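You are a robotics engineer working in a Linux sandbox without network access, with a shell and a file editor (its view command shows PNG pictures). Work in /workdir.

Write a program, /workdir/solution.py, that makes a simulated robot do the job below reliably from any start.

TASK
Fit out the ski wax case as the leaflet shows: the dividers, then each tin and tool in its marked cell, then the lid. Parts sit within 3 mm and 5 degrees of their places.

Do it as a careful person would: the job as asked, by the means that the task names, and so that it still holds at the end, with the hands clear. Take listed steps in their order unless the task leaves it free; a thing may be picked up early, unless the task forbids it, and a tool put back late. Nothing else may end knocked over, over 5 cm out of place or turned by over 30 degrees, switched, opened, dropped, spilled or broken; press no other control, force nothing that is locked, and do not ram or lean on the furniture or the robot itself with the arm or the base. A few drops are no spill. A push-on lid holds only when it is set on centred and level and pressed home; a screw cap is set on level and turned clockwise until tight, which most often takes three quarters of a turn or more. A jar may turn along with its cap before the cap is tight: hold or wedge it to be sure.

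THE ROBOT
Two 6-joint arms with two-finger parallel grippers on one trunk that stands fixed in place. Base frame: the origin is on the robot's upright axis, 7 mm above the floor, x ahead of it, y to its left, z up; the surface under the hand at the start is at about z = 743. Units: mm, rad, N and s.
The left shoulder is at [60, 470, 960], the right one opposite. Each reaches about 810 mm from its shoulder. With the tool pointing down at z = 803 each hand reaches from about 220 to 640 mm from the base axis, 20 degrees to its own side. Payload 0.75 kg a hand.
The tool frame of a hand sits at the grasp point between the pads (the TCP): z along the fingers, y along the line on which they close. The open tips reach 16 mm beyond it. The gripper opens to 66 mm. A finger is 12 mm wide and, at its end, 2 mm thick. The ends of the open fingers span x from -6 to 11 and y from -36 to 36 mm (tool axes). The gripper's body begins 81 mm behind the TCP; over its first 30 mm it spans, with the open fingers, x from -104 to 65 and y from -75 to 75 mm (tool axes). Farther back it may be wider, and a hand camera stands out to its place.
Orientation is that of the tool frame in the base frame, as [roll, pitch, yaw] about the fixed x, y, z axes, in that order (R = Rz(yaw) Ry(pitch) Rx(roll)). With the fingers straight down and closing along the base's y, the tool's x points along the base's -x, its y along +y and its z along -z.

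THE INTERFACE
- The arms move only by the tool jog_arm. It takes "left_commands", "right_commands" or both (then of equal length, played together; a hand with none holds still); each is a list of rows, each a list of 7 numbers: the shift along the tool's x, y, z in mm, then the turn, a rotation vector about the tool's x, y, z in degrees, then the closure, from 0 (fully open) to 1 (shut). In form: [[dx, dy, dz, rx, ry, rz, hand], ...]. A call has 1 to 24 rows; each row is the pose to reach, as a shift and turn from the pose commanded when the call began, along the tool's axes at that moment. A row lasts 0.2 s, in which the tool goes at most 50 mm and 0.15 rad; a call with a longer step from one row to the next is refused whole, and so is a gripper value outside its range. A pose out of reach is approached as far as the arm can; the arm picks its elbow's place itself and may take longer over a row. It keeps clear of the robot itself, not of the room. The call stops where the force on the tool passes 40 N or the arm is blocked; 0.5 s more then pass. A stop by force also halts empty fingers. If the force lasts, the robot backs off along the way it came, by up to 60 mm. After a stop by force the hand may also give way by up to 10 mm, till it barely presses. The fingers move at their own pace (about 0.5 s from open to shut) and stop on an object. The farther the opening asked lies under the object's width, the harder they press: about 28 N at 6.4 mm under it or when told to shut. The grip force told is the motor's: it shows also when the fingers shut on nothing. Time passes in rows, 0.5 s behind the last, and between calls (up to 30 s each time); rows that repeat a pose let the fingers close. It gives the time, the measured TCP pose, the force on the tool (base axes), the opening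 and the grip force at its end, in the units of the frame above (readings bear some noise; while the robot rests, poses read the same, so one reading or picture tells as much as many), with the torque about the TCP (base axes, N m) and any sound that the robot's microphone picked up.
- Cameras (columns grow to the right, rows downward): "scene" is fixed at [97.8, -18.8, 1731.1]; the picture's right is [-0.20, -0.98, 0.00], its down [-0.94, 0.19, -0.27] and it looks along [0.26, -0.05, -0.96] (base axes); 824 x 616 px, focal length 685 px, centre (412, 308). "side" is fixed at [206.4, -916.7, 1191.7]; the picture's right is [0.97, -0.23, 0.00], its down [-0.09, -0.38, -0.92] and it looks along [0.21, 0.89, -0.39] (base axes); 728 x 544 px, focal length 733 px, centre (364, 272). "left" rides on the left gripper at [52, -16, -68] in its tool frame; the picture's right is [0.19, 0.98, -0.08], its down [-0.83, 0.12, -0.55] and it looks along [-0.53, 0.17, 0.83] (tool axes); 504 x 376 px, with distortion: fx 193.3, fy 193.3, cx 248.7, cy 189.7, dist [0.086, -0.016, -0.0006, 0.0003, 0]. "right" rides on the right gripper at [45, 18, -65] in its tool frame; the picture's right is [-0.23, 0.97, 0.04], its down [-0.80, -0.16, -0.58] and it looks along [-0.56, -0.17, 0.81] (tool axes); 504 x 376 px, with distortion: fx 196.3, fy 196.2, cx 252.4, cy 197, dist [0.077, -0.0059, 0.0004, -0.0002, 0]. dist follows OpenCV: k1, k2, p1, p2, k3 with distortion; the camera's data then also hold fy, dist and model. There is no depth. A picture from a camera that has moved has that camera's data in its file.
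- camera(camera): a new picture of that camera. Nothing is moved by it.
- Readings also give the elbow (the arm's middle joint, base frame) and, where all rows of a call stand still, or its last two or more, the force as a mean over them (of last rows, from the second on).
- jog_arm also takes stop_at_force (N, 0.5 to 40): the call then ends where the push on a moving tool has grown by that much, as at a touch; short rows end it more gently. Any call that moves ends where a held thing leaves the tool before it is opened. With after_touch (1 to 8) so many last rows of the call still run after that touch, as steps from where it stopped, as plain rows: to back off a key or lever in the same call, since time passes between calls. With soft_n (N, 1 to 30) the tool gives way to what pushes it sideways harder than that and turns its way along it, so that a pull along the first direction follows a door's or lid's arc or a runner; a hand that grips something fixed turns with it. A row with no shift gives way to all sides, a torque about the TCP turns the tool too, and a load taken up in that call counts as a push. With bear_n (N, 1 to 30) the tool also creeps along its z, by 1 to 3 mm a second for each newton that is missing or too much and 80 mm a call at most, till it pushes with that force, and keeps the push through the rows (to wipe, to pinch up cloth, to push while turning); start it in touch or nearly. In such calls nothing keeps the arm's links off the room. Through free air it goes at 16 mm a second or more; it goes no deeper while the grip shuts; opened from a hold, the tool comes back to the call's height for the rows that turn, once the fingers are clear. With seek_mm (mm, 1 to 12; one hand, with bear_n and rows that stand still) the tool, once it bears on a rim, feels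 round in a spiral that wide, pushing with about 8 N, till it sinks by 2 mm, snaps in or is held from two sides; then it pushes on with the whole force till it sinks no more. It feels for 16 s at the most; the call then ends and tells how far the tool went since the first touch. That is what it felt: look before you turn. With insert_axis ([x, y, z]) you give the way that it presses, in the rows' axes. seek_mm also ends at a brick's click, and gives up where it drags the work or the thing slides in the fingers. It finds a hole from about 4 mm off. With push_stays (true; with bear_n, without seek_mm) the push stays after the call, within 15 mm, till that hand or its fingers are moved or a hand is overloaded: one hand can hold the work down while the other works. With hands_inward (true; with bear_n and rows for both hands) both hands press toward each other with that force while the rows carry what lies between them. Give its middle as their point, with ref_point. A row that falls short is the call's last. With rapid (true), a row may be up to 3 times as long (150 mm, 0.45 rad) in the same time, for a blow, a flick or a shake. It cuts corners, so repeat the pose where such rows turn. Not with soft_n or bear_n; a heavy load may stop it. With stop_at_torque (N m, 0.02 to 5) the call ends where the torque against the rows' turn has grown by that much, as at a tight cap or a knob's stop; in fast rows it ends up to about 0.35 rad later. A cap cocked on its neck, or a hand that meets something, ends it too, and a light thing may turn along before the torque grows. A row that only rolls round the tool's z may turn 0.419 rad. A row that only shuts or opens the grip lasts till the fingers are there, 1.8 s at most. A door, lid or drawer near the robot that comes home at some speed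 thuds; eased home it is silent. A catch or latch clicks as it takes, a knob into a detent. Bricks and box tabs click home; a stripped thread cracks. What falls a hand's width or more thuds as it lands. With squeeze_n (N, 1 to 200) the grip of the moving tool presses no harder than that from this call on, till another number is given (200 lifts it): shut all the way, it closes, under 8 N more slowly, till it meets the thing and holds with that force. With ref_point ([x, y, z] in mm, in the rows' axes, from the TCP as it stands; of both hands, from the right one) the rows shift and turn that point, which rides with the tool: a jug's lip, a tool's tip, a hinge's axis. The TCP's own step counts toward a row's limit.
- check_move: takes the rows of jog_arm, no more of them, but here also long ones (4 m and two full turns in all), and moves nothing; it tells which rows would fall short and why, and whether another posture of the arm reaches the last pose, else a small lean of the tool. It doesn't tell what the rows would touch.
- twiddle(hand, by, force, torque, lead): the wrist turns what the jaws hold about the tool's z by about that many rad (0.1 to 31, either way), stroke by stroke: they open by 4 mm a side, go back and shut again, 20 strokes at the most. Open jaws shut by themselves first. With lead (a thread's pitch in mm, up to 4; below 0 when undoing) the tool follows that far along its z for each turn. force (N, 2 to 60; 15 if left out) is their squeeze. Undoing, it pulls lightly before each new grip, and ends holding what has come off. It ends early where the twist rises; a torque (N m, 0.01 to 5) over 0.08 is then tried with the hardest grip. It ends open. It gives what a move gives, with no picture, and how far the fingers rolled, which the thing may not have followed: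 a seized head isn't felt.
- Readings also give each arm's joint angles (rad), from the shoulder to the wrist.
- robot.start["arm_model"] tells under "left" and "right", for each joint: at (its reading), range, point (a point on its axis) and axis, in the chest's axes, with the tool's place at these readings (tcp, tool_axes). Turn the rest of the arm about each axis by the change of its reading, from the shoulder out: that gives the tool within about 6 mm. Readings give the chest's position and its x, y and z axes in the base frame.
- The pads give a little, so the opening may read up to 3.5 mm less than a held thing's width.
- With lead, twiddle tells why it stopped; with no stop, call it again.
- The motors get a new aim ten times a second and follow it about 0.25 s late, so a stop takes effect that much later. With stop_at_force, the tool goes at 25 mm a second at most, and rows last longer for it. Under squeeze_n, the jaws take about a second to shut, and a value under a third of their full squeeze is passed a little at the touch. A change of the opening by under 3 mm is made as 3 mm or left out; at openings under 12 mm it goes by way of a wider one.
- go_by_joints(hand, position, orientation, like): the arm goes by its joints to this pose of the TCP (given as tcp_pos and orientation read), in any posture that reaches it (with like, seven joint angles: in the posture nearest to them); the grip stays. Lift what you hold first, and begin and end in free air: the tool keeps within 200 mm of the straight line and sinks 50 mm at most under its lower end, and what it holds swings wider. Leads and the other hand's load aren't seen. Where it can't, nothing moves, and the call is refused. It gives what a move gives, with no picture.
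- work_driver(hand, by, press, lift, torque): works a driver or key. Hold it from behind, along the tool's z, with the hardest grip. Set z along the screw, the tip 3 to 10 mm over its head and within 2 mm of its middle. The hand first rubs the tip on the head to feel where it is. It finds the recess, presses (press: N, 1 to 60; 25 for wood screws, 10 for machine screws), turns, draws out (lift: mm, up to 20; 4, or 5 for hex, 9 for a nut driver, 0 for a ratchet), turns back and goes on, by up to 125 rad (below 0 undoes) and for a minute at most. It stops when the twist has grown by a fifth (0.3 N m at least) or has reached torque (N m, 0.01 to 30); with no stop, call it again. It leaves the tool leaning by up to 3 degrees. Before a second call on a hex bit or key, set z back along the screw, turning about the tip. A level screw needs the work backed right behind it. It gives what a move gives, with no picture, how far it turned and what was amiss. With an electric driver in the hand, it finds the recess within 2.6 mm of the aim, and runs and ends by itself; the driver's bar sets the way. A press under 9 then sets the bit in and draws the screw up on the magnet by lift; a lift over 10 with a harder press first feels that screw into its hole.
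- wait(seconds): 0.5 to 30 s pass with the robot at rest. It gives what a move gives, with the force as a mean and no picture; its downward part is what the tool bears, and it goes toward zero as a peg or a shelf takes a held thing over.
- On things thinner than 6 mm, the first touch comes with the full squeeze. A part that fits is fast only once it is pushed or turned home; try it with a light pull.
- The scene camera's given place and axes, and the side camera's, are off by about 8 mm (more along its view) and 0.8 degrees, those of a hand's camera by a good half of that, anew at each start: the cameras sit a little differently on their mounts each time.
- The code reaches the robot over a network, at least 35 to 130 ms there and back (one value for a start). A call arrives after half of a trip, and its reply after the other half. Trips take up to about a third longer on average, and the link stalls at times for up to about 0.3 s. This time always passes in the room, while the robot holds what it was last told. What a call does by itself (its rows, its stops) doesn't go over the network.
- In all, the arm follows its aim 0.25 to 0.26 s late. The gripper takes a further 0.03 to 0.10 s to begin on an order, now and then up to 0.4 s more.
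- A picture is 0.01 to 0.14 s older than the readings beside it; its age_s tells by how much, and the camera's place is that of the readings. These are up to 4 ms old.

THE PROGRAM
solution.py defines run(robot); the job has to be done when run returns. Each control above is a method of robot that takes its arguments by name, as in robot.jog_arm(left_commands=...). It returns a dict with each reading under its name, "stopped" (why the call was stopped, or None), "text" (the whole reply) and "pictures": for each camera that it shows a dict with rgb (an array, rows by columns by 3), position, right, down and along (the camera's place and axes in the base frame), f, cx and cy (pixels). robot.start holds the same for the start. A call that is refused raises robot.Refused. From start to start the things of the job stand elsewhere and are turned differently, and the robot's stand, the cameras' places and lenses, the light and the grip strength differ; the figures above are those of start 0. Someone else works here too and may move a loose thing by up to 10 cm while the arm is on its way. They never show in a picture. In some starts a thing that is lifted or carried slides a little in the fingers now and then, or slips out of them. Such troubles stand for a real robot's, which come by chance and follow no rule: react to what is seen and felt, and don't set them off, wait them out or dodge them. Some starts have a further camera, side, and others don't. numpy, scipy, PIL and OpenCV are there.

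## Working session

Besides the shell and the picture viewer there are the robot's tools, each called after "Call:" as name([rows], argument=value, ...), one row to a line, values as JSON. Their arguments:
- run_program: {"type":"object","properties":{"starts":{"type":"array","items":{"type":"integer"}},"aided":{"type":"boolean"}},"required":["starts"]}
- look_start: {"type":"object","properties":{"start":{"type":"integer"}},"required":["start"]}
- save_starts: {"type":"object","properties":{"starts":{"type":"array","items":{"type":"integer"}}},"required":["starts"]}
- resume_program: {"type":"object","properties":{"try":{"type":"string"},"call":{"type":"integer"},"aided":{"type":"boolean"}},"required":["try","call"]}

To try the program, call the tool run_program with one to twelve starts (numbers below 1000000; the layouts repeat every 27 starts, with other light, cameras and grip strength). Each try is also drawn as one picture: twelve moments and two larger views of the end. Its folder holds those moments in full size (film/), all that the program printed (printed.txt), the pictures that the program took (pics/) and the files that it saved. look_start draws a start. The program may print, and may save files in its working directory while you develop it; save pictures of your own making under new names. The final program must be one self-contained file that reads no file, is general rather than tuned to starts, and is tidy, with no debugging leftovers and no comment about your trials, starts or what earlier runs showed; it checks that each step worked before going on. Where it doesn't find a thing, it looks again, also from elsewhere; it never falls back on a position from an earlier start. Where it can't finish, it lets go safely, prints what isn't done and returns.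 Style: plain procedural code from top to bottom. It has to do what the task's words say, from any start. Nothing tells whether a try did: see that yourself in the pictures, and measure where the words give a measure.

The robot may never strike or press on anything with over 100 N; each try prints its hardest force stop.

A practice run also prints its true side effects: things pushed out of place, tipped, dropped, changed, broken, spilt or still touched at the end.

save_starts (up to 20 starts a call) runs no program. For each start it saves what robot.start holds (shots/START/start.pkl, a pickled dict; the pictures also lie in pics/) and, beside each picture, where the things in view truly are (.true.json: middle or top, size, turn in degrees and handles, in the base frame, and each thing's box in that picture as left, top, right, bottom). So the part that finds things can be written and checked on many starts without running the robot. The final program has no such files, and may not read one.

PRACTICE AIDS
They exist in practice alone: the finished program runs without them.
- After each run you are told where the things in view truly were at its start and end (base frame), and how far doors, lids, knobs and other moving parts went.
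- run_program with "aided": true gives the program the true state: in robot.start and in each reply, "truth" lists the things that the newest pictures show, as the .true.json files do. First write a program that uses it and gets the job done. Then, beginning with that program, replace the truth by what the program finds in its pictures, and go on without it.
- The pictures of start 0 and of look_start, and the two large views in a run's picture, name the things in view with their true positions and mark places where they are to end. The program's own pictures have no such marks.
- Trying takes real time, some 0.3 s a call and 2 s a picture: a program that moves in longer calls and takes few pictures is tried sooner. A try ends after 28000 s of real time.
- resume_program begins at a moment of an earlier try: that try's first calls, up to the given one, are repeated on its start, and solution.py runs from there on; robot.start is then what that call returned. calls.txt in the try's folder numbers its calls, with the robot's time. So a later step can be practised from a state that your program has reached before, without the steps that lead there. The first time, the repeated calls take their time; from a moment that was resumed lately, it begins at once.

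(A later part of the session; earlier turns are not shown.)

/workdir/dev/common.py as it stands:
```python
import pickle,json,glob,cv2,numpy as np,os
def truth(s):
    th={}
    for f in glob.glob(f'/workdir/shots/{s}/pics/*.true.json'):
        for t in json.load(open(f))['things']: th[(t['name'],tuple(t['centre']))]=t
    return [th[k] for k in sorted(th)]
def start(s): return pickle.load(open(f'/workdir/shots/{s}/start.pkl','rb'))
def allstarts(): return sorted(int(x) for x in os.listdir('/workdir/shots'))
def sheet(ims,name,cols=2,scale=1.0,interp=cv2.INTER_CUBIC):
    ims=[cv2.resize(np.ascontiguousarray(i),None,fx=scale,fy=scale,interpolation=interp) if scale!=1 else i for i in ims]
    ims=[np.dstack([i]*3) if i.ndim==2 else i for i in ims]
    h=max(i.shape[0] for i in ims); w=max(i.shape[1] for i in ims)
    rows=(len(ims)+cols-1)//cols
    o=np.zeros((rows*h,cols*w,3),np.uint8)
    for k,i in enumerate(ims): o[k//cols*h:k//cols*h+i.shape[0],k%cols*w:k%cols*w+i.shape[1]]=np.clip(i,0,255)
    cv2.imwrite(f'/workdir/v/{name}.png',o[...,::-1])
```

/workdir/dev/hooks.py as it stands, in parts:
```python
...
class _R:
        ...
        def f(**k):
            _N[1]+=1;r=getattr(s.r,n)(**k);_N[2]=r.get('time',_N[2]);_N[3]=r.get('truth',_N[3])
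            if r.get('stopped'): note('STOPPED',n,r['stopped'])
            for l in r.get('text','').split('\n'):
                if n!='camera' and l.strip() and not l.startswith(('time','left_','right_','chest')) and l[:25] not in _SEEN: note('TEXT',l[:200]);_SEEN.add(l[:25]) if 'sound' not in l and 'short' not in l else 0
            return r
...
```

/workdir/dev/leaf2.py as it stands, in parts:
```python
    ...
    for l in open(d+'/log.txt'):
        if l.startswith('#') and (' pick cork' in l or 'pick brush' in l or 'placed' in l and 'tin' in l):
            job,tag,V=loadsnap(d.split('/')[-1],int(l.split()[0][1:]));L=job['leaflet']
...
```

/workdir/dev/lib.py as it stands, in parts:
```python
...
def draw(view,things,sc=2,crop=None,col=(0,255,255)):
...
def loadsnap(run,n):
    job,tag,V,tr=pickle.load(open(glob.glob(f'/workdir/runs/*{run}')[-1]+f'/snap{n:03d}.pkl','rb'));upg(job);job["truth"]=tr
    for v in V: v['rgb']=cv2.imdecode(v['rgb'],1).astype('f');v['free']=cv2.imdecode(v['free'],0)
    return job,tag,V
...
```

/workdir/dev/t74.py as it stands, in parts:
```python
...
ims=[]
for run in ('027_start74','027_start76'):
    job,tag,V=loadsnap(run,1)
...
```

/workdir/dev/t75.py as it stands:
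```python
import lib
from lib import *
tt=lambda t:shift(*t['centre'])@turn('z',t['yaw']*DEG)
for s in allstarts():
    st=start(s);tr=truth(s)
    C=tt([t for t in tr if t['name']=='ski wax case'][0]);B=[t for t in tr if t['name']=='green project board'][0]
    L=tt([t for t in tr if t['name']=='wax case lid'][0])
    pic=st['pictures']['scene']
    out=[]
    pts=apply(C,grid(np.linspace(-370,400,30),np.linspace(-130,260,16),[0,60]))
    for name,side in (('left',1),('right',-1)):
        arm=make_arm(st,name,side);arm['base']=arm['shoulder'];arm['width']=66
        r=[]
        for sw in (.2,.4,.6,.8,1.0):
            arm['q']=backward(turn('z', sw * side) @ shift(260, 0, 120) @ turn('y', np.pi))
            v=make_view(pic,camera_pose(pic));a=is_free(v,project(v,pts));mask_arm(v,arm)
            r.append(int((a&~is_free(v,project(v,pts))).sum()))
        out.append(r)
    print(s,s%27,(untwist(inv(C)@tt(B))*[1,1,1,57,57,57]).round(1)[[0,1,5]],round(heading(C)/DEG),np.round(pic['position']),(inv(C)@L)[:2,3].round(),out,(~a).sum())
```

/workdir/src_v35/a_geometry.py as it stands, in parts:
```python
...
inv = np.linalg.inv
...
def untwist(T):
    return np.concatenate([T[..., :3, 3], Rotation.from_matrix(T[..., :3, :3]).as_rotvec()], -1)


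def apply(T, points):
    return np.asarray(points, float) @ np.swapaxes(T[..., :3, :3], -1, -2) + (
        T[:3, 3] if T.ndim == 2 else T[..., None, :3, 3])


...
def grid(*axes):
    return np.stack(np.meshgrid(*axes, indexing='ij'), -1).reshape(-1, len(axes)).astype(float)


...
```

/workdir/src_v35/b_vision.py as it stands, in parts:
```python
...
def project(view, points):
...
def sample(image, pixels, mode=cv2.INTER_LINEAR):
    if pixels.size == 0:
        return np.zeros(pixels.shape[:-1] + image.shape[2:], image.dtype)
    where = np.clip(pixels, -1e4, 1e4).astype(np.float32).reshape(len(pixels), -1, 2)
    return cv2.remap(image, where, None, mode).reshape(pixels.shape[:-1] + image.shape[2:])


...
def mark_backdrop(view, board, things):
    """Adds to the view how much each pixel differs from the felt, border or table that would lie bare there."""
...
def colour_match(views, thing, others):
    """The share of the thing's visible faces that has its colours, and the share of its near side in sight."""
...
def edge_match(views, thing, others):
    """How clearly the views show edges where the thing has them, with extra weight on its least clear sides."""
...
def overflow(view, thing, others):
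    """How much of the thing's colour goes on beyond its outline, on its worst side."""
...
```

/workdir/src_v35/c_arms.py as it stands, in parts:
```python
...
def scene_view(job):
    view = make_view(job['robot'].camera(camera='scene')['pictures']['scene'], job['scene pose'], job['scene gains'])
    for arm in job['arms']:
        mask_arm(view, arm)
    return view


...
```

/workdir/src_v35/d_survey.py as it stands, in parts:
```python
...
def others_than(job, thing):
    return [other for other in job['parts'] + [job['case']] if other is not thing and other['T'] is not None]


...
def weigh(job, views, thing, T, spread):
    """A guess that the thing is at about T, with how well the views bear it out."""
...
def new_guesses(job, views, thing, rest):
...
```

```bash
cd /workdir/dev && cat > t76.py <<'E'
import lib
from lib import *
lib.note=lambda *a:None
job,tag,V=loadsnap('027_start76',1);v=V[0]
import glob
last=max(int(f[-7:-4]) for f in glob.glob('/workdir/runs/027_start76/snap*.pkl'))
for n in range(last,0,-1):
    j2,tag,V2=loadsnap('027_start76',n)
    if tag.startswith('pick lid'): break
lid=job['parts'][-1];T=j2['parts'][-1]['T']
mark_backdrop(v,job['board'],others_than(job,None))
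g=weigh(job,[v],lid,T.copy(),2);o=others_than(job,lid)
print(g['match'],edge_match([v],g,o),colour_match([v],g,o),overflow(v,g,o))
px=project(v,apply(T,grid([-60,0,60],[-50,50],[20])));rgb=sample(v['rgb'],px);print(rgb,cv2.cvtColor(rgb[None]/255,cv2.COLOR_RGB2HSV),sample(v['novel'],px))
G=new_guesses(job,[v],lid,np.eye(4))
for x in G: print(x['match'],untwist(inv(T)@x['T']))
im=draw(v,[g]+[dict(x,col=(255,0,255)) for x in G],1)
ims=[im,v['novel']*255]
sheet(ims,'a',2)
ims=[]
for n in range(139,145):
    job,tag,V=loadsnap('027_start74',n);ims.append(draw(V[0],[job['board']],1))
sheet(ims,'b',3)
E
python t76.py
```

```text
0.6771274794011487 0.885740290258594 (np.float64(0.9461474747424897), np.float64(0.9999999856392814)) 0.7350068411806763
[[232.459 162.146  90.27 ]
 [240.67  187.806 126.844]
 [240.25  184.5   119.75 ]
 [232.227 165.125  98.07 ]
 [225.199 157.887  95.414]
 [233.558 164.558  99.669]] [[[30.33   0.612  0.912]
  [32.134  0.473  0.944]
  [32.241  0.502  0.942]
  [29.99   0.578  0.911]
  [28.881  0.576  0.883]
  [29.079  0.573  0.916]]] [1. 1. 1. 1. 1. 1.]
0.6783185961671239 [-2.371 -2.591  2.519 -0.014  0.012  3.141]
0.13115518590561817 [-596.436  -77.722   -6.628   -0.012    0.001    1.993]
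0.016570189858227603 [-402.273 -330.655    3.44    -0.005   -0.004    0.419]
```

View /workdir/v/a.png

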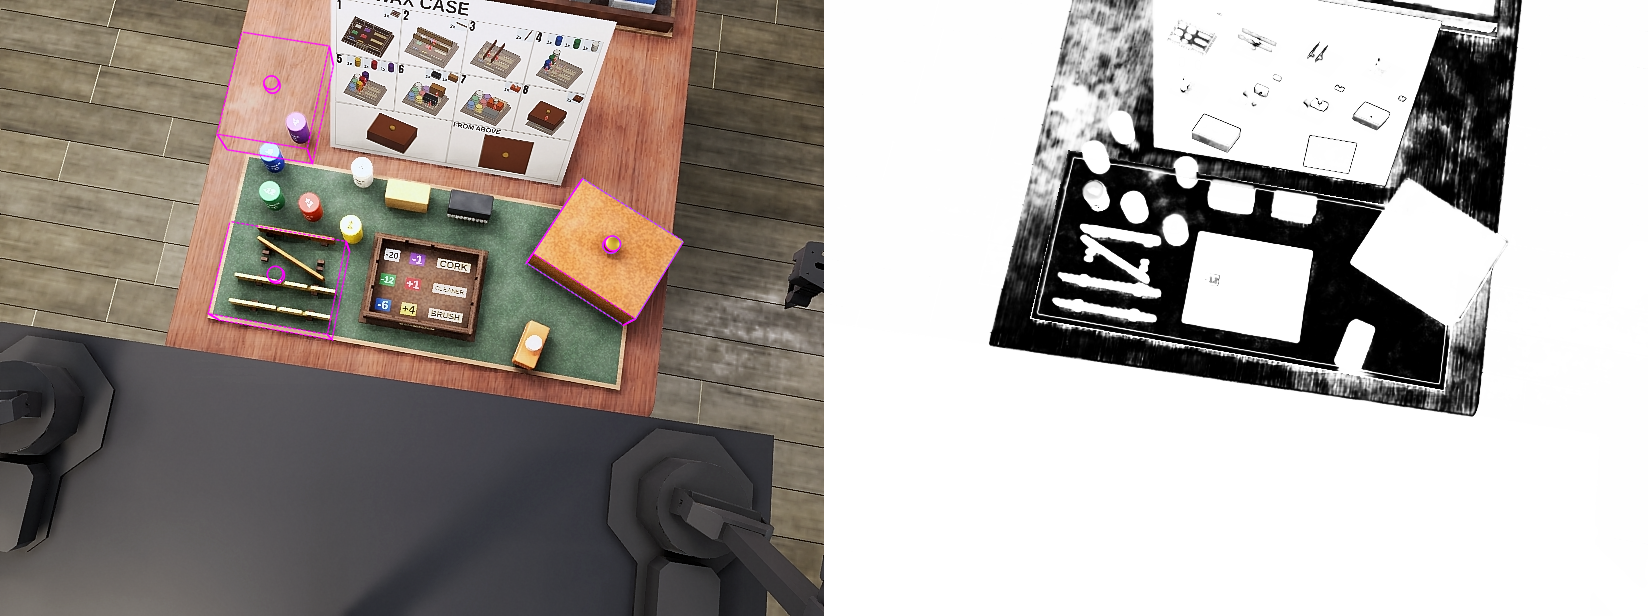

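View /workdir/v/b.png

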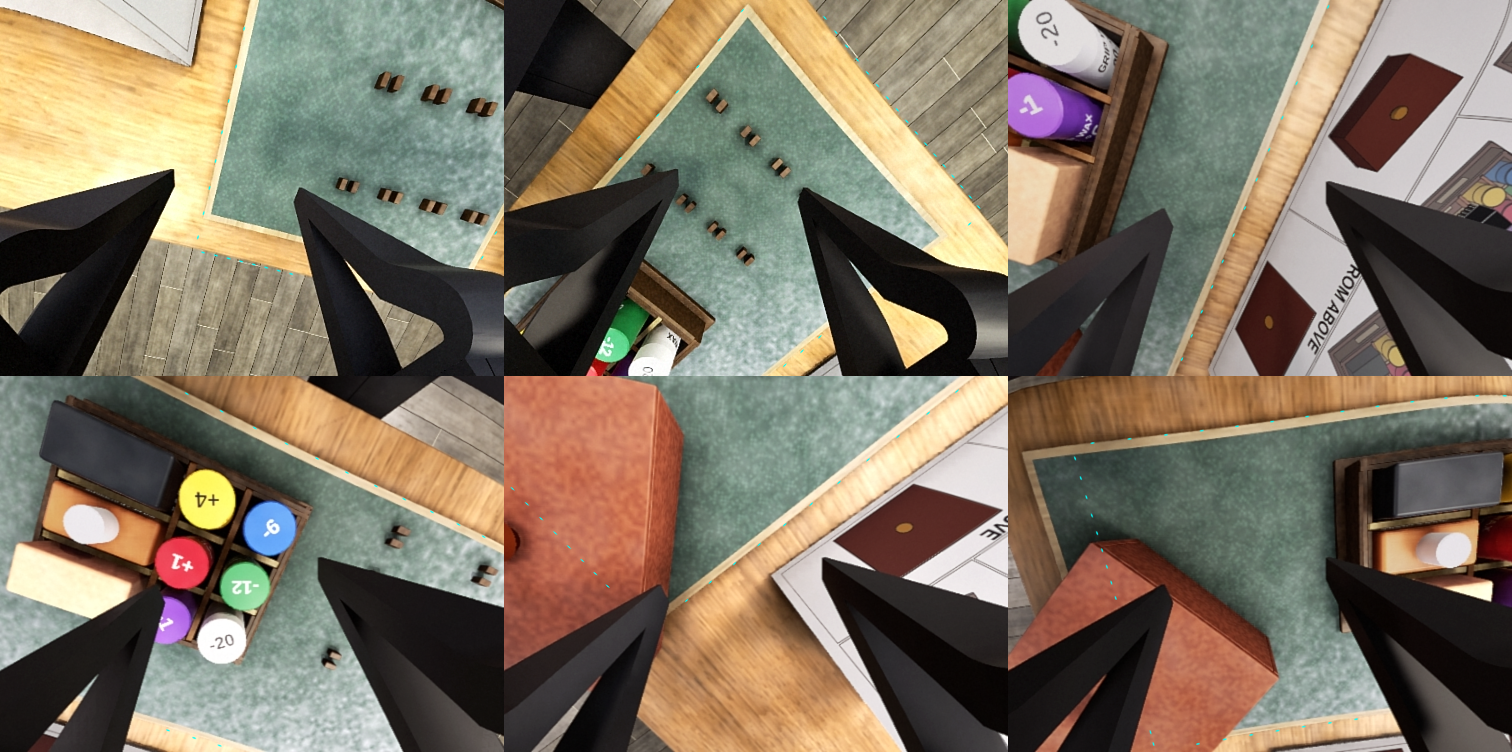

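```bash
cd /workdir/dev && cat > t76.py <<'E'
import lib
from lib import *
lib.note=lambda *a:None
job,tag,V=loadsnap('027_start76',1);v=V[0]
print([(p['name'],round(p['match'],2)) for p in job['parts']],job['scene gains'])
import glob
last=max(int(f[-7:-4]) for f in glob.glob('/workdir/runs/027_start76/snap*.pkl'))
for n in range(last,0,-1):
    j2,tag,V2=loadsnap('027_start76',n)
    if tag.startswith('pick cork'): break
lid=job['parts'][10];T=j2['parts'][10]['T']
mark_backdrop(v,job['board'],others_than(job,None))
g=weigh(job,[v],lid,T.copy(),2);o=others_than(job,lid)
print(g['match'],edge_match([v],g,o),colour_match([v],g,o),overflow(v,g,o))
for pts in (grid([-20,0,20],[0],[24]),grid([-20,0,20],[-17,17],[0])):
  px=project(v,apply(T,pts));rgb=sample(v['rgb'],px);print(rgb,cv2.cvtColor(rgb[None]/255,cv2.COLOR_RGB2HSV),sample(v['novel'],px))
G=new_guesses(job,[v],lid,np.eye(4))
for x in G: print(x['match'],untwist(inv(T)@x['T']))
im=draw(v,[g]+[dict(x,col=(255,0,255)) for x in o],4,(T[:3,3],700,500))
sheet([im,draw(v,[],4,(T[:3,3],700,500))],'a',2)
E
python t76.py; grep survey ../runs/027_start76/log.txt | head -20
```

```text
[('long divider', np.float64(0.54)), ('long divider', np.float64(0.52)), ('short divider', np.float64(0.81)), ('short divider', np.float64(0.61)), ('white tin', np.float64(0.82)), ('green tin', np.float64(0.66)), ('blue tin', np.float64(0.78)), ('purple tin', np.float64(0.85)), ('red tin', np.float64(0.84)), ('yellow tin', np.float64(0.69)), ('cork', 0), ('brush', np.float64(0.78)), ('flask', np.float64(0.65)), ('lid', np.float64(0.68))] [1.    1.057 1.092]
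0.42778662765350706 0.9437479511571696 (np.float64(0.49071361321158596), np.float64(0.999999960273183)) 0.2088591292742704
[[240.736 247.736 214.212]
 [241.122 247.341 213.369]
 [239.03  246.029 209.062]] [[[72.528  0.135  0.972]
  [70.983  0.137  0.97 ]
  [71.36   0.15   0.965]]] [1. 1. 1.]
[[142.367 104.199  51.969]
 [239.875 245.875 216.344]
 [147.188 105.5    50.5  ]
 [241.469 247.469 213.891]
 [147.19  106.243  49.873]
 [240.684 247.586 213.828]] [[[34.667  0.635  0.558]
  [72.191  0.12   0.964]
  [34.131  0.657  0.577]
  [70.721  0.136  0.97 ]
  [34.754  0.661  0.577]
  [72.268  0.136  0.971]]] [1.    0.987 1.    0.988 1.    0.993]
0.4615509108149298 [ 232.517 -212.044   -1.78    -0.007   -0.033    1.331]
0.15858340734250692 [ 445.488 -253.615   -7.356    0.023   -0.043    1.591]
0.07520112543461269 [ 445.845 -184.173   -5.632    0.011   -0.033    1.588]
0.09398658398333877 [446.64   95.797   1.31    0.013  -0.03    1.569]
0.12702083784262483 [-342.56    94.942   -9.667    0.013   -0.034    1.555]
0.14039815960282945 [-342.664  165.304   -7.926    0.015   -0.035    1.569]
0.164269962502441 [-343.456   24.704  -11.418    0.012   -0.032    1.576]
0.07382367317652395 [446.484 165.901   3.043   0.014  -0.034   1.572]
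0.1725192739693815 [-343.113 -253.537  -18.301    0.016   -0.03     1.569]
0.16130274958561183 [-350.743 -183.084  -16.663    0.012   -0.034    1.572]
#1 c51 t101 survey (0.54 0.52 0.81 0.61 0.82 0.66 0.78 0.85 0.84 0.69 0 0.78 0.65 0.68)
#3 c59 t126 survey (0.63 0.62 0.81 0.62 0.82 0.65 0.78 0.85 0.84 0.69 0 0.75 0.66 0.69)
#12 c106 t211 survey (0.61 0.85 0.62 0.82 0.68 0.83 0.85 0.83 0.69 0 0.75 0.63 0.69)
#21 c149 t283 survey (0.82 0.62 0.82 0.69 0.82 0.85 0.84 0.69 0 0.74 0.62 0.69)
#32 c218 t387 survey (0.60 0.82 0.68 0.83 0.85 0.82 0.70 0 0.73 0.63 0.69)
#42 c288 t484 survey (0.81 0.66 0.83 0.85 0.86 0.70 0 0.69 0.65 0.69)
#50 c323 t541 survey (0.66 0.83 0.85 0.85 0.70 0 0.68 0.67 0.69)
#58 c357 t598 survey (0.78 0.85 0.91 0.70 0 0.69 0.65 0.69)
#66 c394 t659 survey (0.85 0.91 0.70 0 0.68 0.65 0.69)
#74 c432 t719 survey (0.92 0.70 0 0.68 0.65 0.69)
#82 c468 t779 survey (0.70 0 0.68 0.65 0.69)
#90 c507 t851 survey (0 0.67 0.64 0.69)
#98 c548 t915 survey (0 0.65 0.70)
#109 c596 t1016 survey (0.64 0.69)
#117 c634 t1073 survey (0.69)
```

View /workdir/v/a.png

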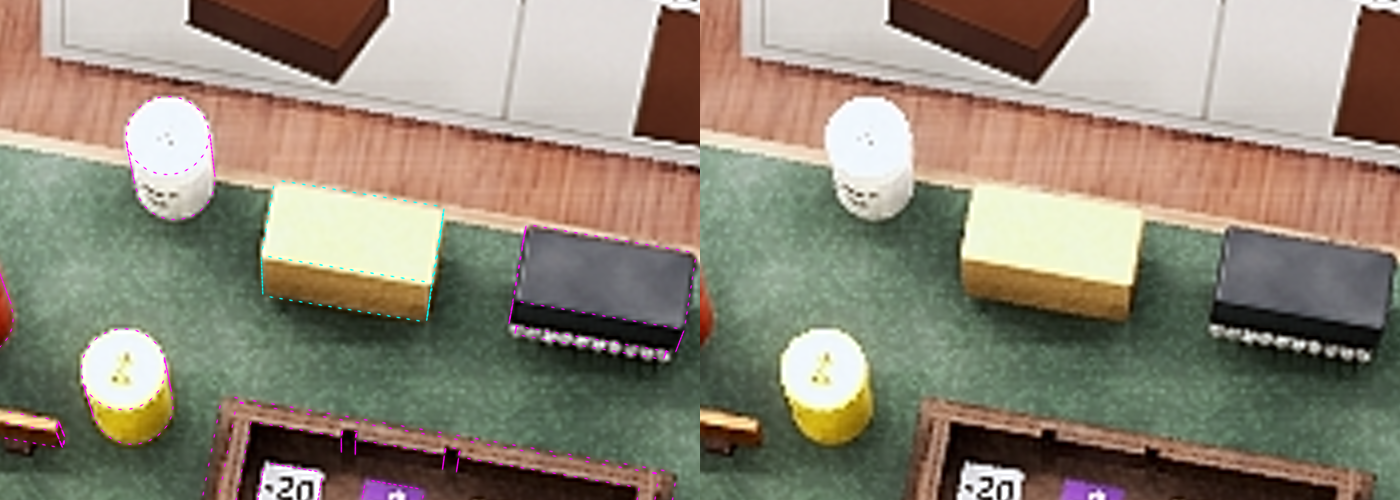

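```bash
cd /workdir/dev && cat scan.py | head -40; grep -l "cams.pkl" *.py; cat ev1.txt | tail -20; nproc
```

```text
import os;os.environ['OMP_NUM_THREADS']=os.environ['OPENBLAS_NUM_THREADS']='1'
from lib import *
def truejob(s):
    d=start(s);tr={t['name']:t for t in truth(s)};b=tr['green project board'];k=b['size'][0]/720;c=tr['ski wax case'];z0=c['foot_top_z'][0]
    job=dict(case=dict(name='case',kind='case',colour='walnut',seated=False),board=dict(kind='board'),leaflet=dict(kind='leaflet'),parts=[dict(step=st,name=n,kind=kd,colour=co,cell=ce,T=None,match=0,seated=False,lifted=False) for st,n,kd,co,ce in PARTS],scale=k)
    job['arms']=[make_arm(d,'left',1),make_arm(d,'right',-1)];take_readings(job,d)
    for a in job['arms']: a['base']=shift(z=-z0)@a['shoulder'];a['parked']=True;a['q']=parked_joints(a)
    job['case']['T']=shift(*c['centre'][:2],16*k)@turn('z',c['yaw']*DEG);job['board']['T']=shift(*b['centre'][:2],-4*k)@turn('z',b['yaw']*DEG)
    job['leaflet']['T']=job['board']['T']@shift(0,180,-4)@turn('x',65*DEG)@shift(0,175*k);upg(job)
    P=trueposes(job,truth(s))
    for p in job['parts']: p['T']=P[p['name']].pop(0)[0] if P[p['name']] else None
    return job,d,z0
def fake(job,d,z0):
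    v=make_view(dict(d['pictures']['scene'],rgb=np.full_like(d['pictures']['scene']['rgb'],90)),shift(z=-z0)@camera_pose(d['pictures']['scene']))
    for t in others_than(job,None): mask_out(v,apply(t['T'],t['shape']['corners']),1)
    for x,y in grid([-49,49],[-67.5,-22.5,22.5,67.5])*job['scale']: mask_out(v,apply(job['stands']['T'],grid([x-6,x+6],[y-9,y+9],[-4,4])),1)
    return v
def one(s):
    job,d,z0=truejob(s);o=[]
    for th in job['parts']:
        if th['T'] is not None:
            p=plan_carry(job,th,[seat(job,th)])
            if not p or p['cost']>7: p=plan_carry(job,th,[seat(job,th)],free_stops(job,fake(job,d,z0),th))
            if not p or p['cost']>7 or (2-over_case(job,p['goal']))>1: o.append(th['name'][:3]+':'+('%s%.0f@%d%s%s'%(p['arm']['name'][0],p['cost'],np.arccos(-p['grasp'][2,2])/DEG,'R'*round(abs(p['grasp'][2,1])/.2),'*'*((2-over_case(job,p['goal']))-1)) if p else '-----'))
        th['T']=seat(job,th);th['seated']=True
    return '%d %s'%(s,' '.join(o))
if __name__=='__main__':
    from multiprocessing import Pool
    print('\n'.join(Pool(2).map(one,[int(a) for a in sys.argv[1:]] or range(27),1)))
col1.py
ev1.py
4 0.80 ['brush e999 m0 true e65 c76 o48']
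9 0.38 ['cork e463 m26 true e89 c78 o9']
15 0.46 ['white tin e12 m38 true e94 c97 o5', 'yellow tin e177 m26 true e73 c41 o96']
19 0.74 ['short divider e43 m62 true e54 c99 o9']
2
```

Call:
save_starts(starts=[74,76,100,101,102,103,104,105,106,107,108,109,110,111,112,113,114,115,116,117])

```text
shots/74: start.pkl, pics/000_scene.true.json, pics/000_right.true.json, pics/000_left.true.json, pics/000_side.true.json
shots/76: start.pkl, pics/000_scene.true.json, pics/000_right.true.json, pics/000_left.true.json, pics/000_side.true.json
shots/100: start.pkl, pics/000_scene.true.json, pics/000_right.true.json, pics/000_left.true.json, pics/000_side.true.json
shots/101: start.pkl, pics/000_scene.true.json, pics/000_right.true.json, pics/000_left.true.json, pics/000_side.true.json
shots/102: start.pkl, pics/000_scene.true.json, pics/000_right.true.json, pics/000_left.true.json, pics/000_side.true.json
shots/103: start.pkl, pics/000_scene.true.json, pics/000_right.true.json, pics/000_left.true.json, pics/000_side.true.json
shots/104: start.pkl, pics/000_scene.true.json, pics/000_right.true.json, pics/000_left.true.json, pics/000_side.true.json
shots/105: start.pkl, pics/000_scene.true.json, pics/000_right.true.json, pics/000_left.true.json, pics/000_side.true.json
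shots/106: start.pkl, pics/000_scene.true.json, pics/000_right.true.json, pics/000_left.true.json, pics/000_side.true.json
shots/107: start.pkl, pics/000_scene.true.json, pics/000_right.true.json, pics/000_left.true.json, pics/000_side.true.json
shots/108: start.pkl, pics/000_scene.true.json, pics/000_right.true.json, pics/000_left.true.json, pics/000_side.true.json
shots/109: start.pkl, pics/000_scene.true.json, pics/000_right.true.json, pics/000_left.true.json, pics/000_side.true.json
shots/110: start.pkl, pics/000_scene.true.json, pics/000_right.true.json, pics/000_left.true.json, pics/000_side.true.json
shots/111: start.pkl, pics/000_scene.true.json, pics/000_right.true.json, pics/000_left.true.json, pics/000_side.true.json
shots/112: start.pkl, pics/000_scene.true.json, pics/000_right.true.json, pics/000_left.true.json, pics/000_side.true.json
shots/113: start.pkl, pics/000_scene.true.json, pics/000_right.true.json, pics/000_left.true.json, pics/000_side.true.json
shots/114: start.pkl, pics/000_scene.true.json, pics/000_right.true.json, pics/000_left.true.json, pics/000_side.true.json
shots/115: start.pkl, pics/000_scene.true.json, pics/000_right.true.json, pics/000_left.true.json, pics/000_side.true.json
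shots/116: start.pkl, pics/000_scene.true.json, pics/000_right.true.json, pics/000_left.true.json, pics/000_side.true.json
shots/117: start.pkl, pics/000_scene.true.json, pics/000_right.true.json, pics/000_left.true.json, pics/000_side.true.json
```

```bash
cd /workdir/dev && sed -i 's/for s in allstarts():/for s in [s for s in allstarts() if s>65]:/' t75.py && python t75.py; grep -n "cams" -B8 -A3 col1.py | head -40; cat mock.py | head -60
```

```text
74 20 [ 0.  34.1  0. ] -95 [ 116. -454. 1797.] [303.  87.] [[0, 0, 0, 0, 0], [181, 99, 29, 0, 0]] 16
75 21 [ 0.1 32.2 -0. ] -60 [ 386.  -65. 1817.] [303.  48.] [[0, 0, 0, 0, 0], [0, 0, 0, 0, 0]] 0
76 22 [-0.2 33.   0. ] -92 [  99.  -64. 1807.] [277. 102.] [[0, 0, 0, 0, 0], [0, 0, 0, 0, 0]] 0
100 19 [-0.2 34.1  0. ] -87 [  97.   82. 1767.] [269.  45.] [[0, 0, 0, 0, 0], [0, 0, 0, 0, 0]] 0
101 20 [ 0.  34.1  0. ] -95 [ 271.  257. 2055.] [303.  87.] [[0, 0, 0, 0, 0], [0, 0, 0, 0, 0]] 0
20-    m=np.zeros(c['rgb'].shape[:2],'u1')
21-    for h in('left','right'):
22-        H=pose(Rot.from_euler('xyz',d[h+'_orientation']).as_matrix(),d[h+'_tcp_pos'])
23-        for B in([(-50,70),(-78,78),(-130,-60)],[(-115,0),(-35,35),(-150,-70)],[(-55,55),(-55,55),(-260,-80)],[(-15,30),(-65,65),(-80,16)]):
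24-            cv2.fillConvexPoly(m,cv2.convexHull(project(c,app(W@H,list(itertools.product(*B)))).astype('i')),1)
25-        a,b=project(c,app(W,[app(H,[0,0,-200]),d[h+'_elbow']])).astype(int);cv2.line(m,a,b,1,int(c['f']/7))
26-    return m
27-if __name__=='__main__':
28:  cams={};C={};X=[]
29-  for s in allstarts():
30:    d=start(s);c=d['pictures']['scene'];Tc,r=truecam(s);cams[s]=Tc;W=inv(Tc);m=armmask(d,c,W);X.append(np.r_[r.x,np.abs(r.fun).mean()])
31-    for t in truth(s):
32-        if t['tilt']>3: continue
33-        a,b,h=np.array(t['size'])/2;n=t['name'];u=np.linspace(-1,1,20);o=u*0
--
36-        if 'flask' in n: F={n:np.c_[np.sign(u)*a*.8,u*b*.5,o+h*.4],'cap':np.c_[u*5,o,o+h]}
37-        if 'lid' in n: F={n:np.c_[u*a*.8,o+b*.5,o+h*.55],'knob':np.c_[u*8,o,o+h]}
38-        if n=='ski wax case': F={'rim':np.c_[u*a*.8,np.sign(u)*b*.84,o+h],'floor':np.c_[u*a*.6,np.sign(u)*b*.27,o-h*.62]}
39-        if 'board' in n: F={'felt':np.c_[u*a*.8,o-b*.85,o],'brim':np.c_[u*a*.9,o-b+4,o]}
40-        for k,P in F.items():
41-            px=project(c,app(W,P@rz(t['yaw']*D).T+t['centre']))[None]-.5
42-            ok=sample(1-m,px,cv2.INTER_NEAREST)[0]>0
43-            if ok.mean()>.7: C.setdefault(k,[]).append(np.median(sample(c['rgb'],px)[0][ok],0))
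44:  pickle.dump(cams,open('cams.pkl','wb'));print(np.std(X,0)*[1,1,1,57,57,57,1],np.mean(X,0)[-1])
45-  for k,v in C.items():
46-    hsv=cv2.cvtColor(np.array(v,'f')[None]/255,cv2.COLOR_RGB2HSV)[0];hsv[:,0]=(hsv[:,0]+40)%360-40
47-    print('%-22s'%k,len(v),*[np.percentile(hsv[:,i]*(1,100,100)[i],[0,10,50,90,100]).round().astype(int) for i in range(3)])
# mock.py START [event ...] : kinematic mock for code-path tests. events: skip=N (first N parts pre-seated) slip=name[:tilt] case=name nudge=name
import os;os.environ['OMP_NUM_THREADS']=os.environ['OPENBLAS_NUM_THREADS']='1'
from scan import *
import lib,colorsys
def rgbof(c):
    if c=='any': return np.array([120,110,100.])
    h,_,s0,s1,v0,v1=COLOURS[c];return 255*np.array(colorsys.hsv_to_rgb(h/360,(s0+s1)/2,(v0+v1)/2+.1))
class Mock:
    class Refused(Exception): pass
    def __init__(s,n,ev):
        s.w,s.d,s.z0=truejob(n);s.ev=ev;s.t=0;take_readings(s.w,s.d);s.start=s.d;s.rays={}
        s.w['parts']=[p for p in s.w['parts'] if p['T'] is not None]
        for a in s.w['arms']: a['cmd']=a['q']
        for p in s.w['parts'][:int(ev.get('skip',0))]: p['T']=seat(s.w,p);p['seated']=True
    def reply(s):
        r=dict(stopped=None,text='',time=s.t)
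        for a in s.w['arms']:
            T=a['shoulder']@forward(a['q']);n=a['name']
            r.update({n+'_tcp_pos':T[:3,3],n+'_orientation':Rotation.from_matrix(T[:3,:3]).as_euler('xyz'),n+'_gripper_width':a['width'],n+'_contact_force':[0,0,0],n+'_joint angles':np.insert(a['q']*[-a['side'],1,1,-a['side'],1,-a['side']],2,0)})
        return r
    def settle(s,p,tilt=None):
        T=p['T'] if tilt is None else shift(*apply(s.w['board']['T'],eval(s.ev.get('at','[-240,-50,0]'))))@turn('z',1.2)@turn(tilt[-1],float(tilt[:-1])*DEG)
        k=abs(T[2,:3]).argmax();u=T[:3,k]*np.sign(T[2,k]);T=nudged(T,[0,0,0,*unit(np.cross(u,Z))*np.arccos(min(u[2],1))]);p['T']=T
        p['T']=shift(z=(FLOOR*s.w['scale'] if over_case(s.w,T) else ground_under(s.w,T))-lowest(p))@T;p['seated']=over_case(s.w,T)
    def step(s,a,q,op):
        sag,play=friction(q);a['cmd']=q;a['q']=np.clip(a['q'],q-sag-play,q-sag+play);s.t+=.2;p=a['held'];T=tool_pose(a);o=other_arm(s.w,a)
        if p:
            p['T']=T@a['hold'];g=(FLOOR*s.w['scale'] if over_case(s.w,p['T']) else ground_under(s.w,p['T']))
            if s.ev.get('block')==p['colour'] and over_case(s.w,p['T']): g=32
            if lowest(p)<g-.3: a['q']=joints_for(a,shift(z=g-lowest(p))@T);p['T']=tool_pose(a)@a['hold']
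            e=s.ev.get('slip','').split(':')
            if e[0]==p['colour'] and lowest(p)>50: s.ev.pop('slip');s.settle(p,e[1] if e[1:] else None);a['held']=None;a['width']=0
            if s.ev.get('case')==p['colour']: s.ev.pop('case');move_case(s.w,nudged(s.w['case']['T'],[-20,35,0,0,0,.15]))
            if op>a['width']+1:
                a['held']=None
                if o['held'] is not p: s.settle(p)
        elif op<1 and a['width']>1:
            for p in s.w['parts']:
                y=np.linspace(-33,33,331);i=depth_outside(p['shape'],apply(inv(p['T'])@T@PAD,y[:,None]*Y))<0
                if i.any(): a.update(held=p,width=np.ptp(y[i])-.8,hold=shift(y=-y[i].mean())@inv(T)@p['T'])
        if not a['held']: a['width']=op
        pts,m=hand_points(a['width']);r=room(s.w,apply(tool_pose(a),pts),0*m,others_than(s.w,a['held']))
        if r<-2.5: lib.note('COLLIDE',a['name'],r)
    def jog_arm(s,**k):
        A=[a for a in s.w['arms'] if a['name']+'_commands' in k];T0=[forward(a['cmd']) for a in A]
        for rows in zip(*[k[a['name']+'_commands'] for a in A]):
            for a,T,r in zip(A,T0,rows): s.step(a,backward(T@twist(np.r_[r[:3],np.array(r[3:6])*DEG])),66*(1-r[6]))
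        return s.reply()
    def go_by_joints(s,hand,position,orientation,like):
        a=s.w['arms'][hand=='right'];s.step(a,backward(inv(a['shoulder'])@read_pose({'_tcp_pos':position,'_orientation':orientation},'')),0 if a['held'] else a['width']);return s.reply()
    def camera(s,camera):
        p=dict(s.d['pictures'][camera])
        if camera in('left','right'): a=s.w['arms'][camera=='right'];T=tool_pose(a)@a['mount']
        else: T=shift(z=-s.z0)@camera_pose(p)
        v=make_view(p,T);H,W=v['free'].shape
        if camera not in s.rays:
            r=(grid(range(H),range(W))[:,::-1]-v['centre'])/v['focal']
            if v['dist'] is not None: r=cv2.undistortPoints(r[None],np.eye(3),np.array(v['dist'],float)).reshape(-1,2)
            s.rays[camera]=np.c_[r,np.ones(len(r))].reshape(H,W,3).astype('f')
        im=np.full((H,W,3),(170,120,90),'f');zb=np.full((H,W),1e9,'f')Traceback (most recent call last):
  File "/workdir/dev/t75.py", line 6, in <module>
    C=tt([t for t in tr if t['name']=='ski wax case'][0]);B=[t for t in tr if t['name']=='green project board'][0]
                                                            ~~~~~~~~~~~~~~~~~~~~~~~~~~~~~~~~~~~~~~~~~~~~~~~~~~~^^^
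IndexError: list index out of range
```

```bash
cd /workdir/dev && sed -i "s/B=\[t for t in tr if t\['name'\]=='green project board'\]\[0\]/B=([t for t in tr if t['name']=='green project board']+tr)[0]/" t75.py && python t75.py | tail -16; python - <<'E'
from common import *
sheet([cv2.putText(np.ascontiguousarray(cv2.resize(np.asarray(start(s)['pictures']['scene']['rgb']),(330,246),interpolation=cv2.INTER_AREA)),str(s),(5,20),0,.7,(0,255,255),2) for s in range(100,118)],'a',6)
E
```

```text
102 21 [ 51.5 141.2  -0. ] -60 [ 364. -199. 1798.] [303.  48.] [[0, 0, 0, 0, 0], [0, 0, 0, 0, 0]] 0
103 22 [-0.2 33.   0. ] -92 [ -62.  -84. 2117.] [277. 102.] [[0, 0, 0, 0, 0], [0, 0, 0, 0, 0]] 0
104 23 [ 0.4 32.8  0. ] -77 [ 479.   73. 1789.] [244.  77.] [[0, 0, 0, 0, 0], [0, 0, 0, 0, 0]] 2
105 24 [ 0.  34.5 -0. ] -100 [-114. -151. 2117.] [229.  65.] [[0, 0, 0, 0, 0], [13, 6, 6, 7, 10]] 0
106 25 [-0.6 32.2  0. ] -84 [ 131. -394. 2072.] [227.  49.] [[0, 0, 0, 0, 0], [12, 0, 0, 0, 0]] 0
107 26 [ 1. 33.  0.] -90 [ 168.  -52. 1777.] [247. 106.] [[0, 0, 0, 0, 0], [0, 0, 0, 0, 0]] 0
108 0 [ 0. 35.  0.] -90 [ 687. -373. 2066.] [270.  55.] [[0, 0, 0, 0, 0], [0, 0, 0, 0, 0]] 6
109 1 [ 0.3 33.1  0. ] -86 [ 665.  -50. 1741.] [213.  77.] [[0, 0, 0, 0, 0], [0, 0, 0, 0, 0]] 0
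110 2 [-0.8 34.  -0. ] -88 [ 365.  119. 1803.] [226.  60.] [[0, 0, 0, 0, 0], [0, 0, 0, 0, 0]] 0
111 3 [ 0.1 32.  -0. ] -88 [ 174. -111. 1756.] [223.  65.] [[0, 0, 0, 0, 0], [0, 0, 0, 0, 0]] 0
112 4 [ 0.  34.5 -0. ] -100 [  21. -267. 1730.] [229.  64.] [[0, 0, 0, 0, 0], [11, 0, 0, 0, 0]] 24
113 5 [ 0.2 33.5 -0. ] -100 [   6. -165. 2097.] [225.  53.] [[0, 0, 0, 0, 0], [4, 0, 0, 0, 0]] 0
114 6 [-0.1 33.2  0. ] -97 [  85.  103. 1968.] [266.  80.] [[0, 0, 0, 0, 0], [0, 0, 0, 0, 0]] 0
115 7 [ 0.1 35.1  0. ] -85 [ 178.  -81. 1796.] [270.  72.] [[0, 0, 0, 0, 0], [0, 0, 0, 0, 0]] 0
116 8 [-0.4 34.1 -0. ] -94 [  86.  -30. 1963.] [226.  68.] [[0, 0, 0, 0, 0], [3, 0, 0, 0, 0]] 0
117 9 [ 0.4 34.   0. ] -91 [ -42.  291. 2059.] [292.  59.] [[0, 0, 0, 0, 0], [0, 0, 0, 0, 0]] 0
```

View /workdir/v/a.png

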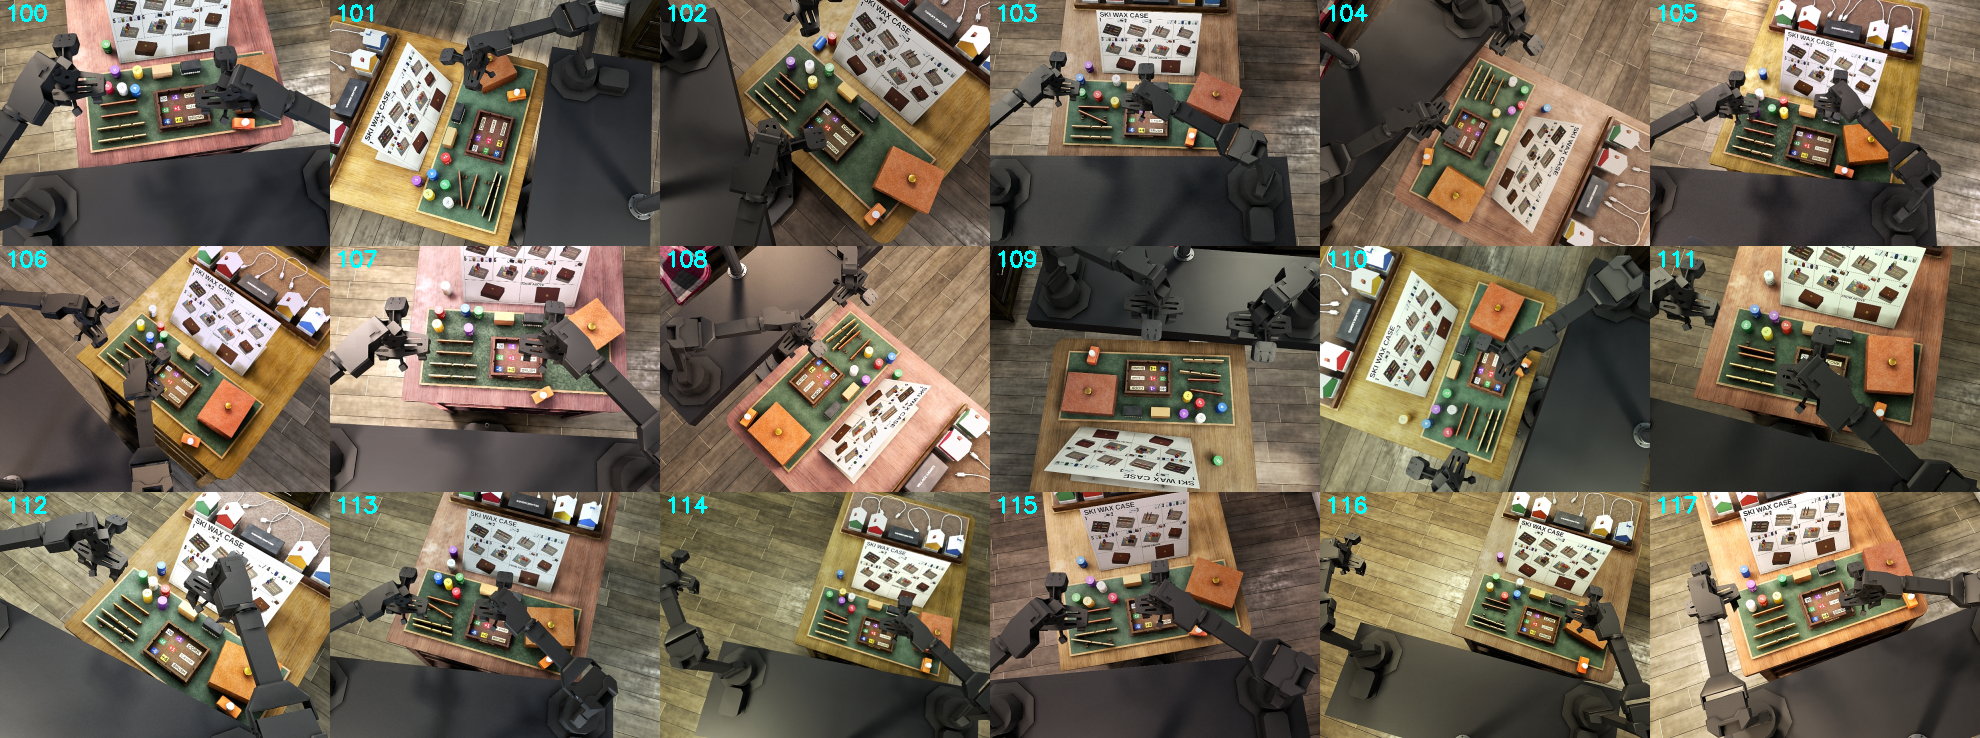

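```bash
cd /workdir/dev && python col1.py > /dev/null 2>&1; (time python ev1.py > ev1_before.txt) 2>&1 | grep real; cat ev1_before.txt
```

```text
real	7m6.052s
4 0.80 ['brush e8 m32 true e65 c77 o48']
15 0.46 ['white tin e13 m38 true e94 c97 o5']
32 0.38 ['purple tin e9 m64 true e68 c94 o0']
37 0.58 ['red tin e21 m28 true e85 c78 o88']
40 0.61 ['short divider e29 m74 true e50 c99 o15']
76 0.67 ['cork e312 m29 true e89 c45 o11']
105 0.66 ['cork e297 m37 true e90 c82 o19']
114 0.95 ['short divider e27 m47 true e56 c99 o56']
```

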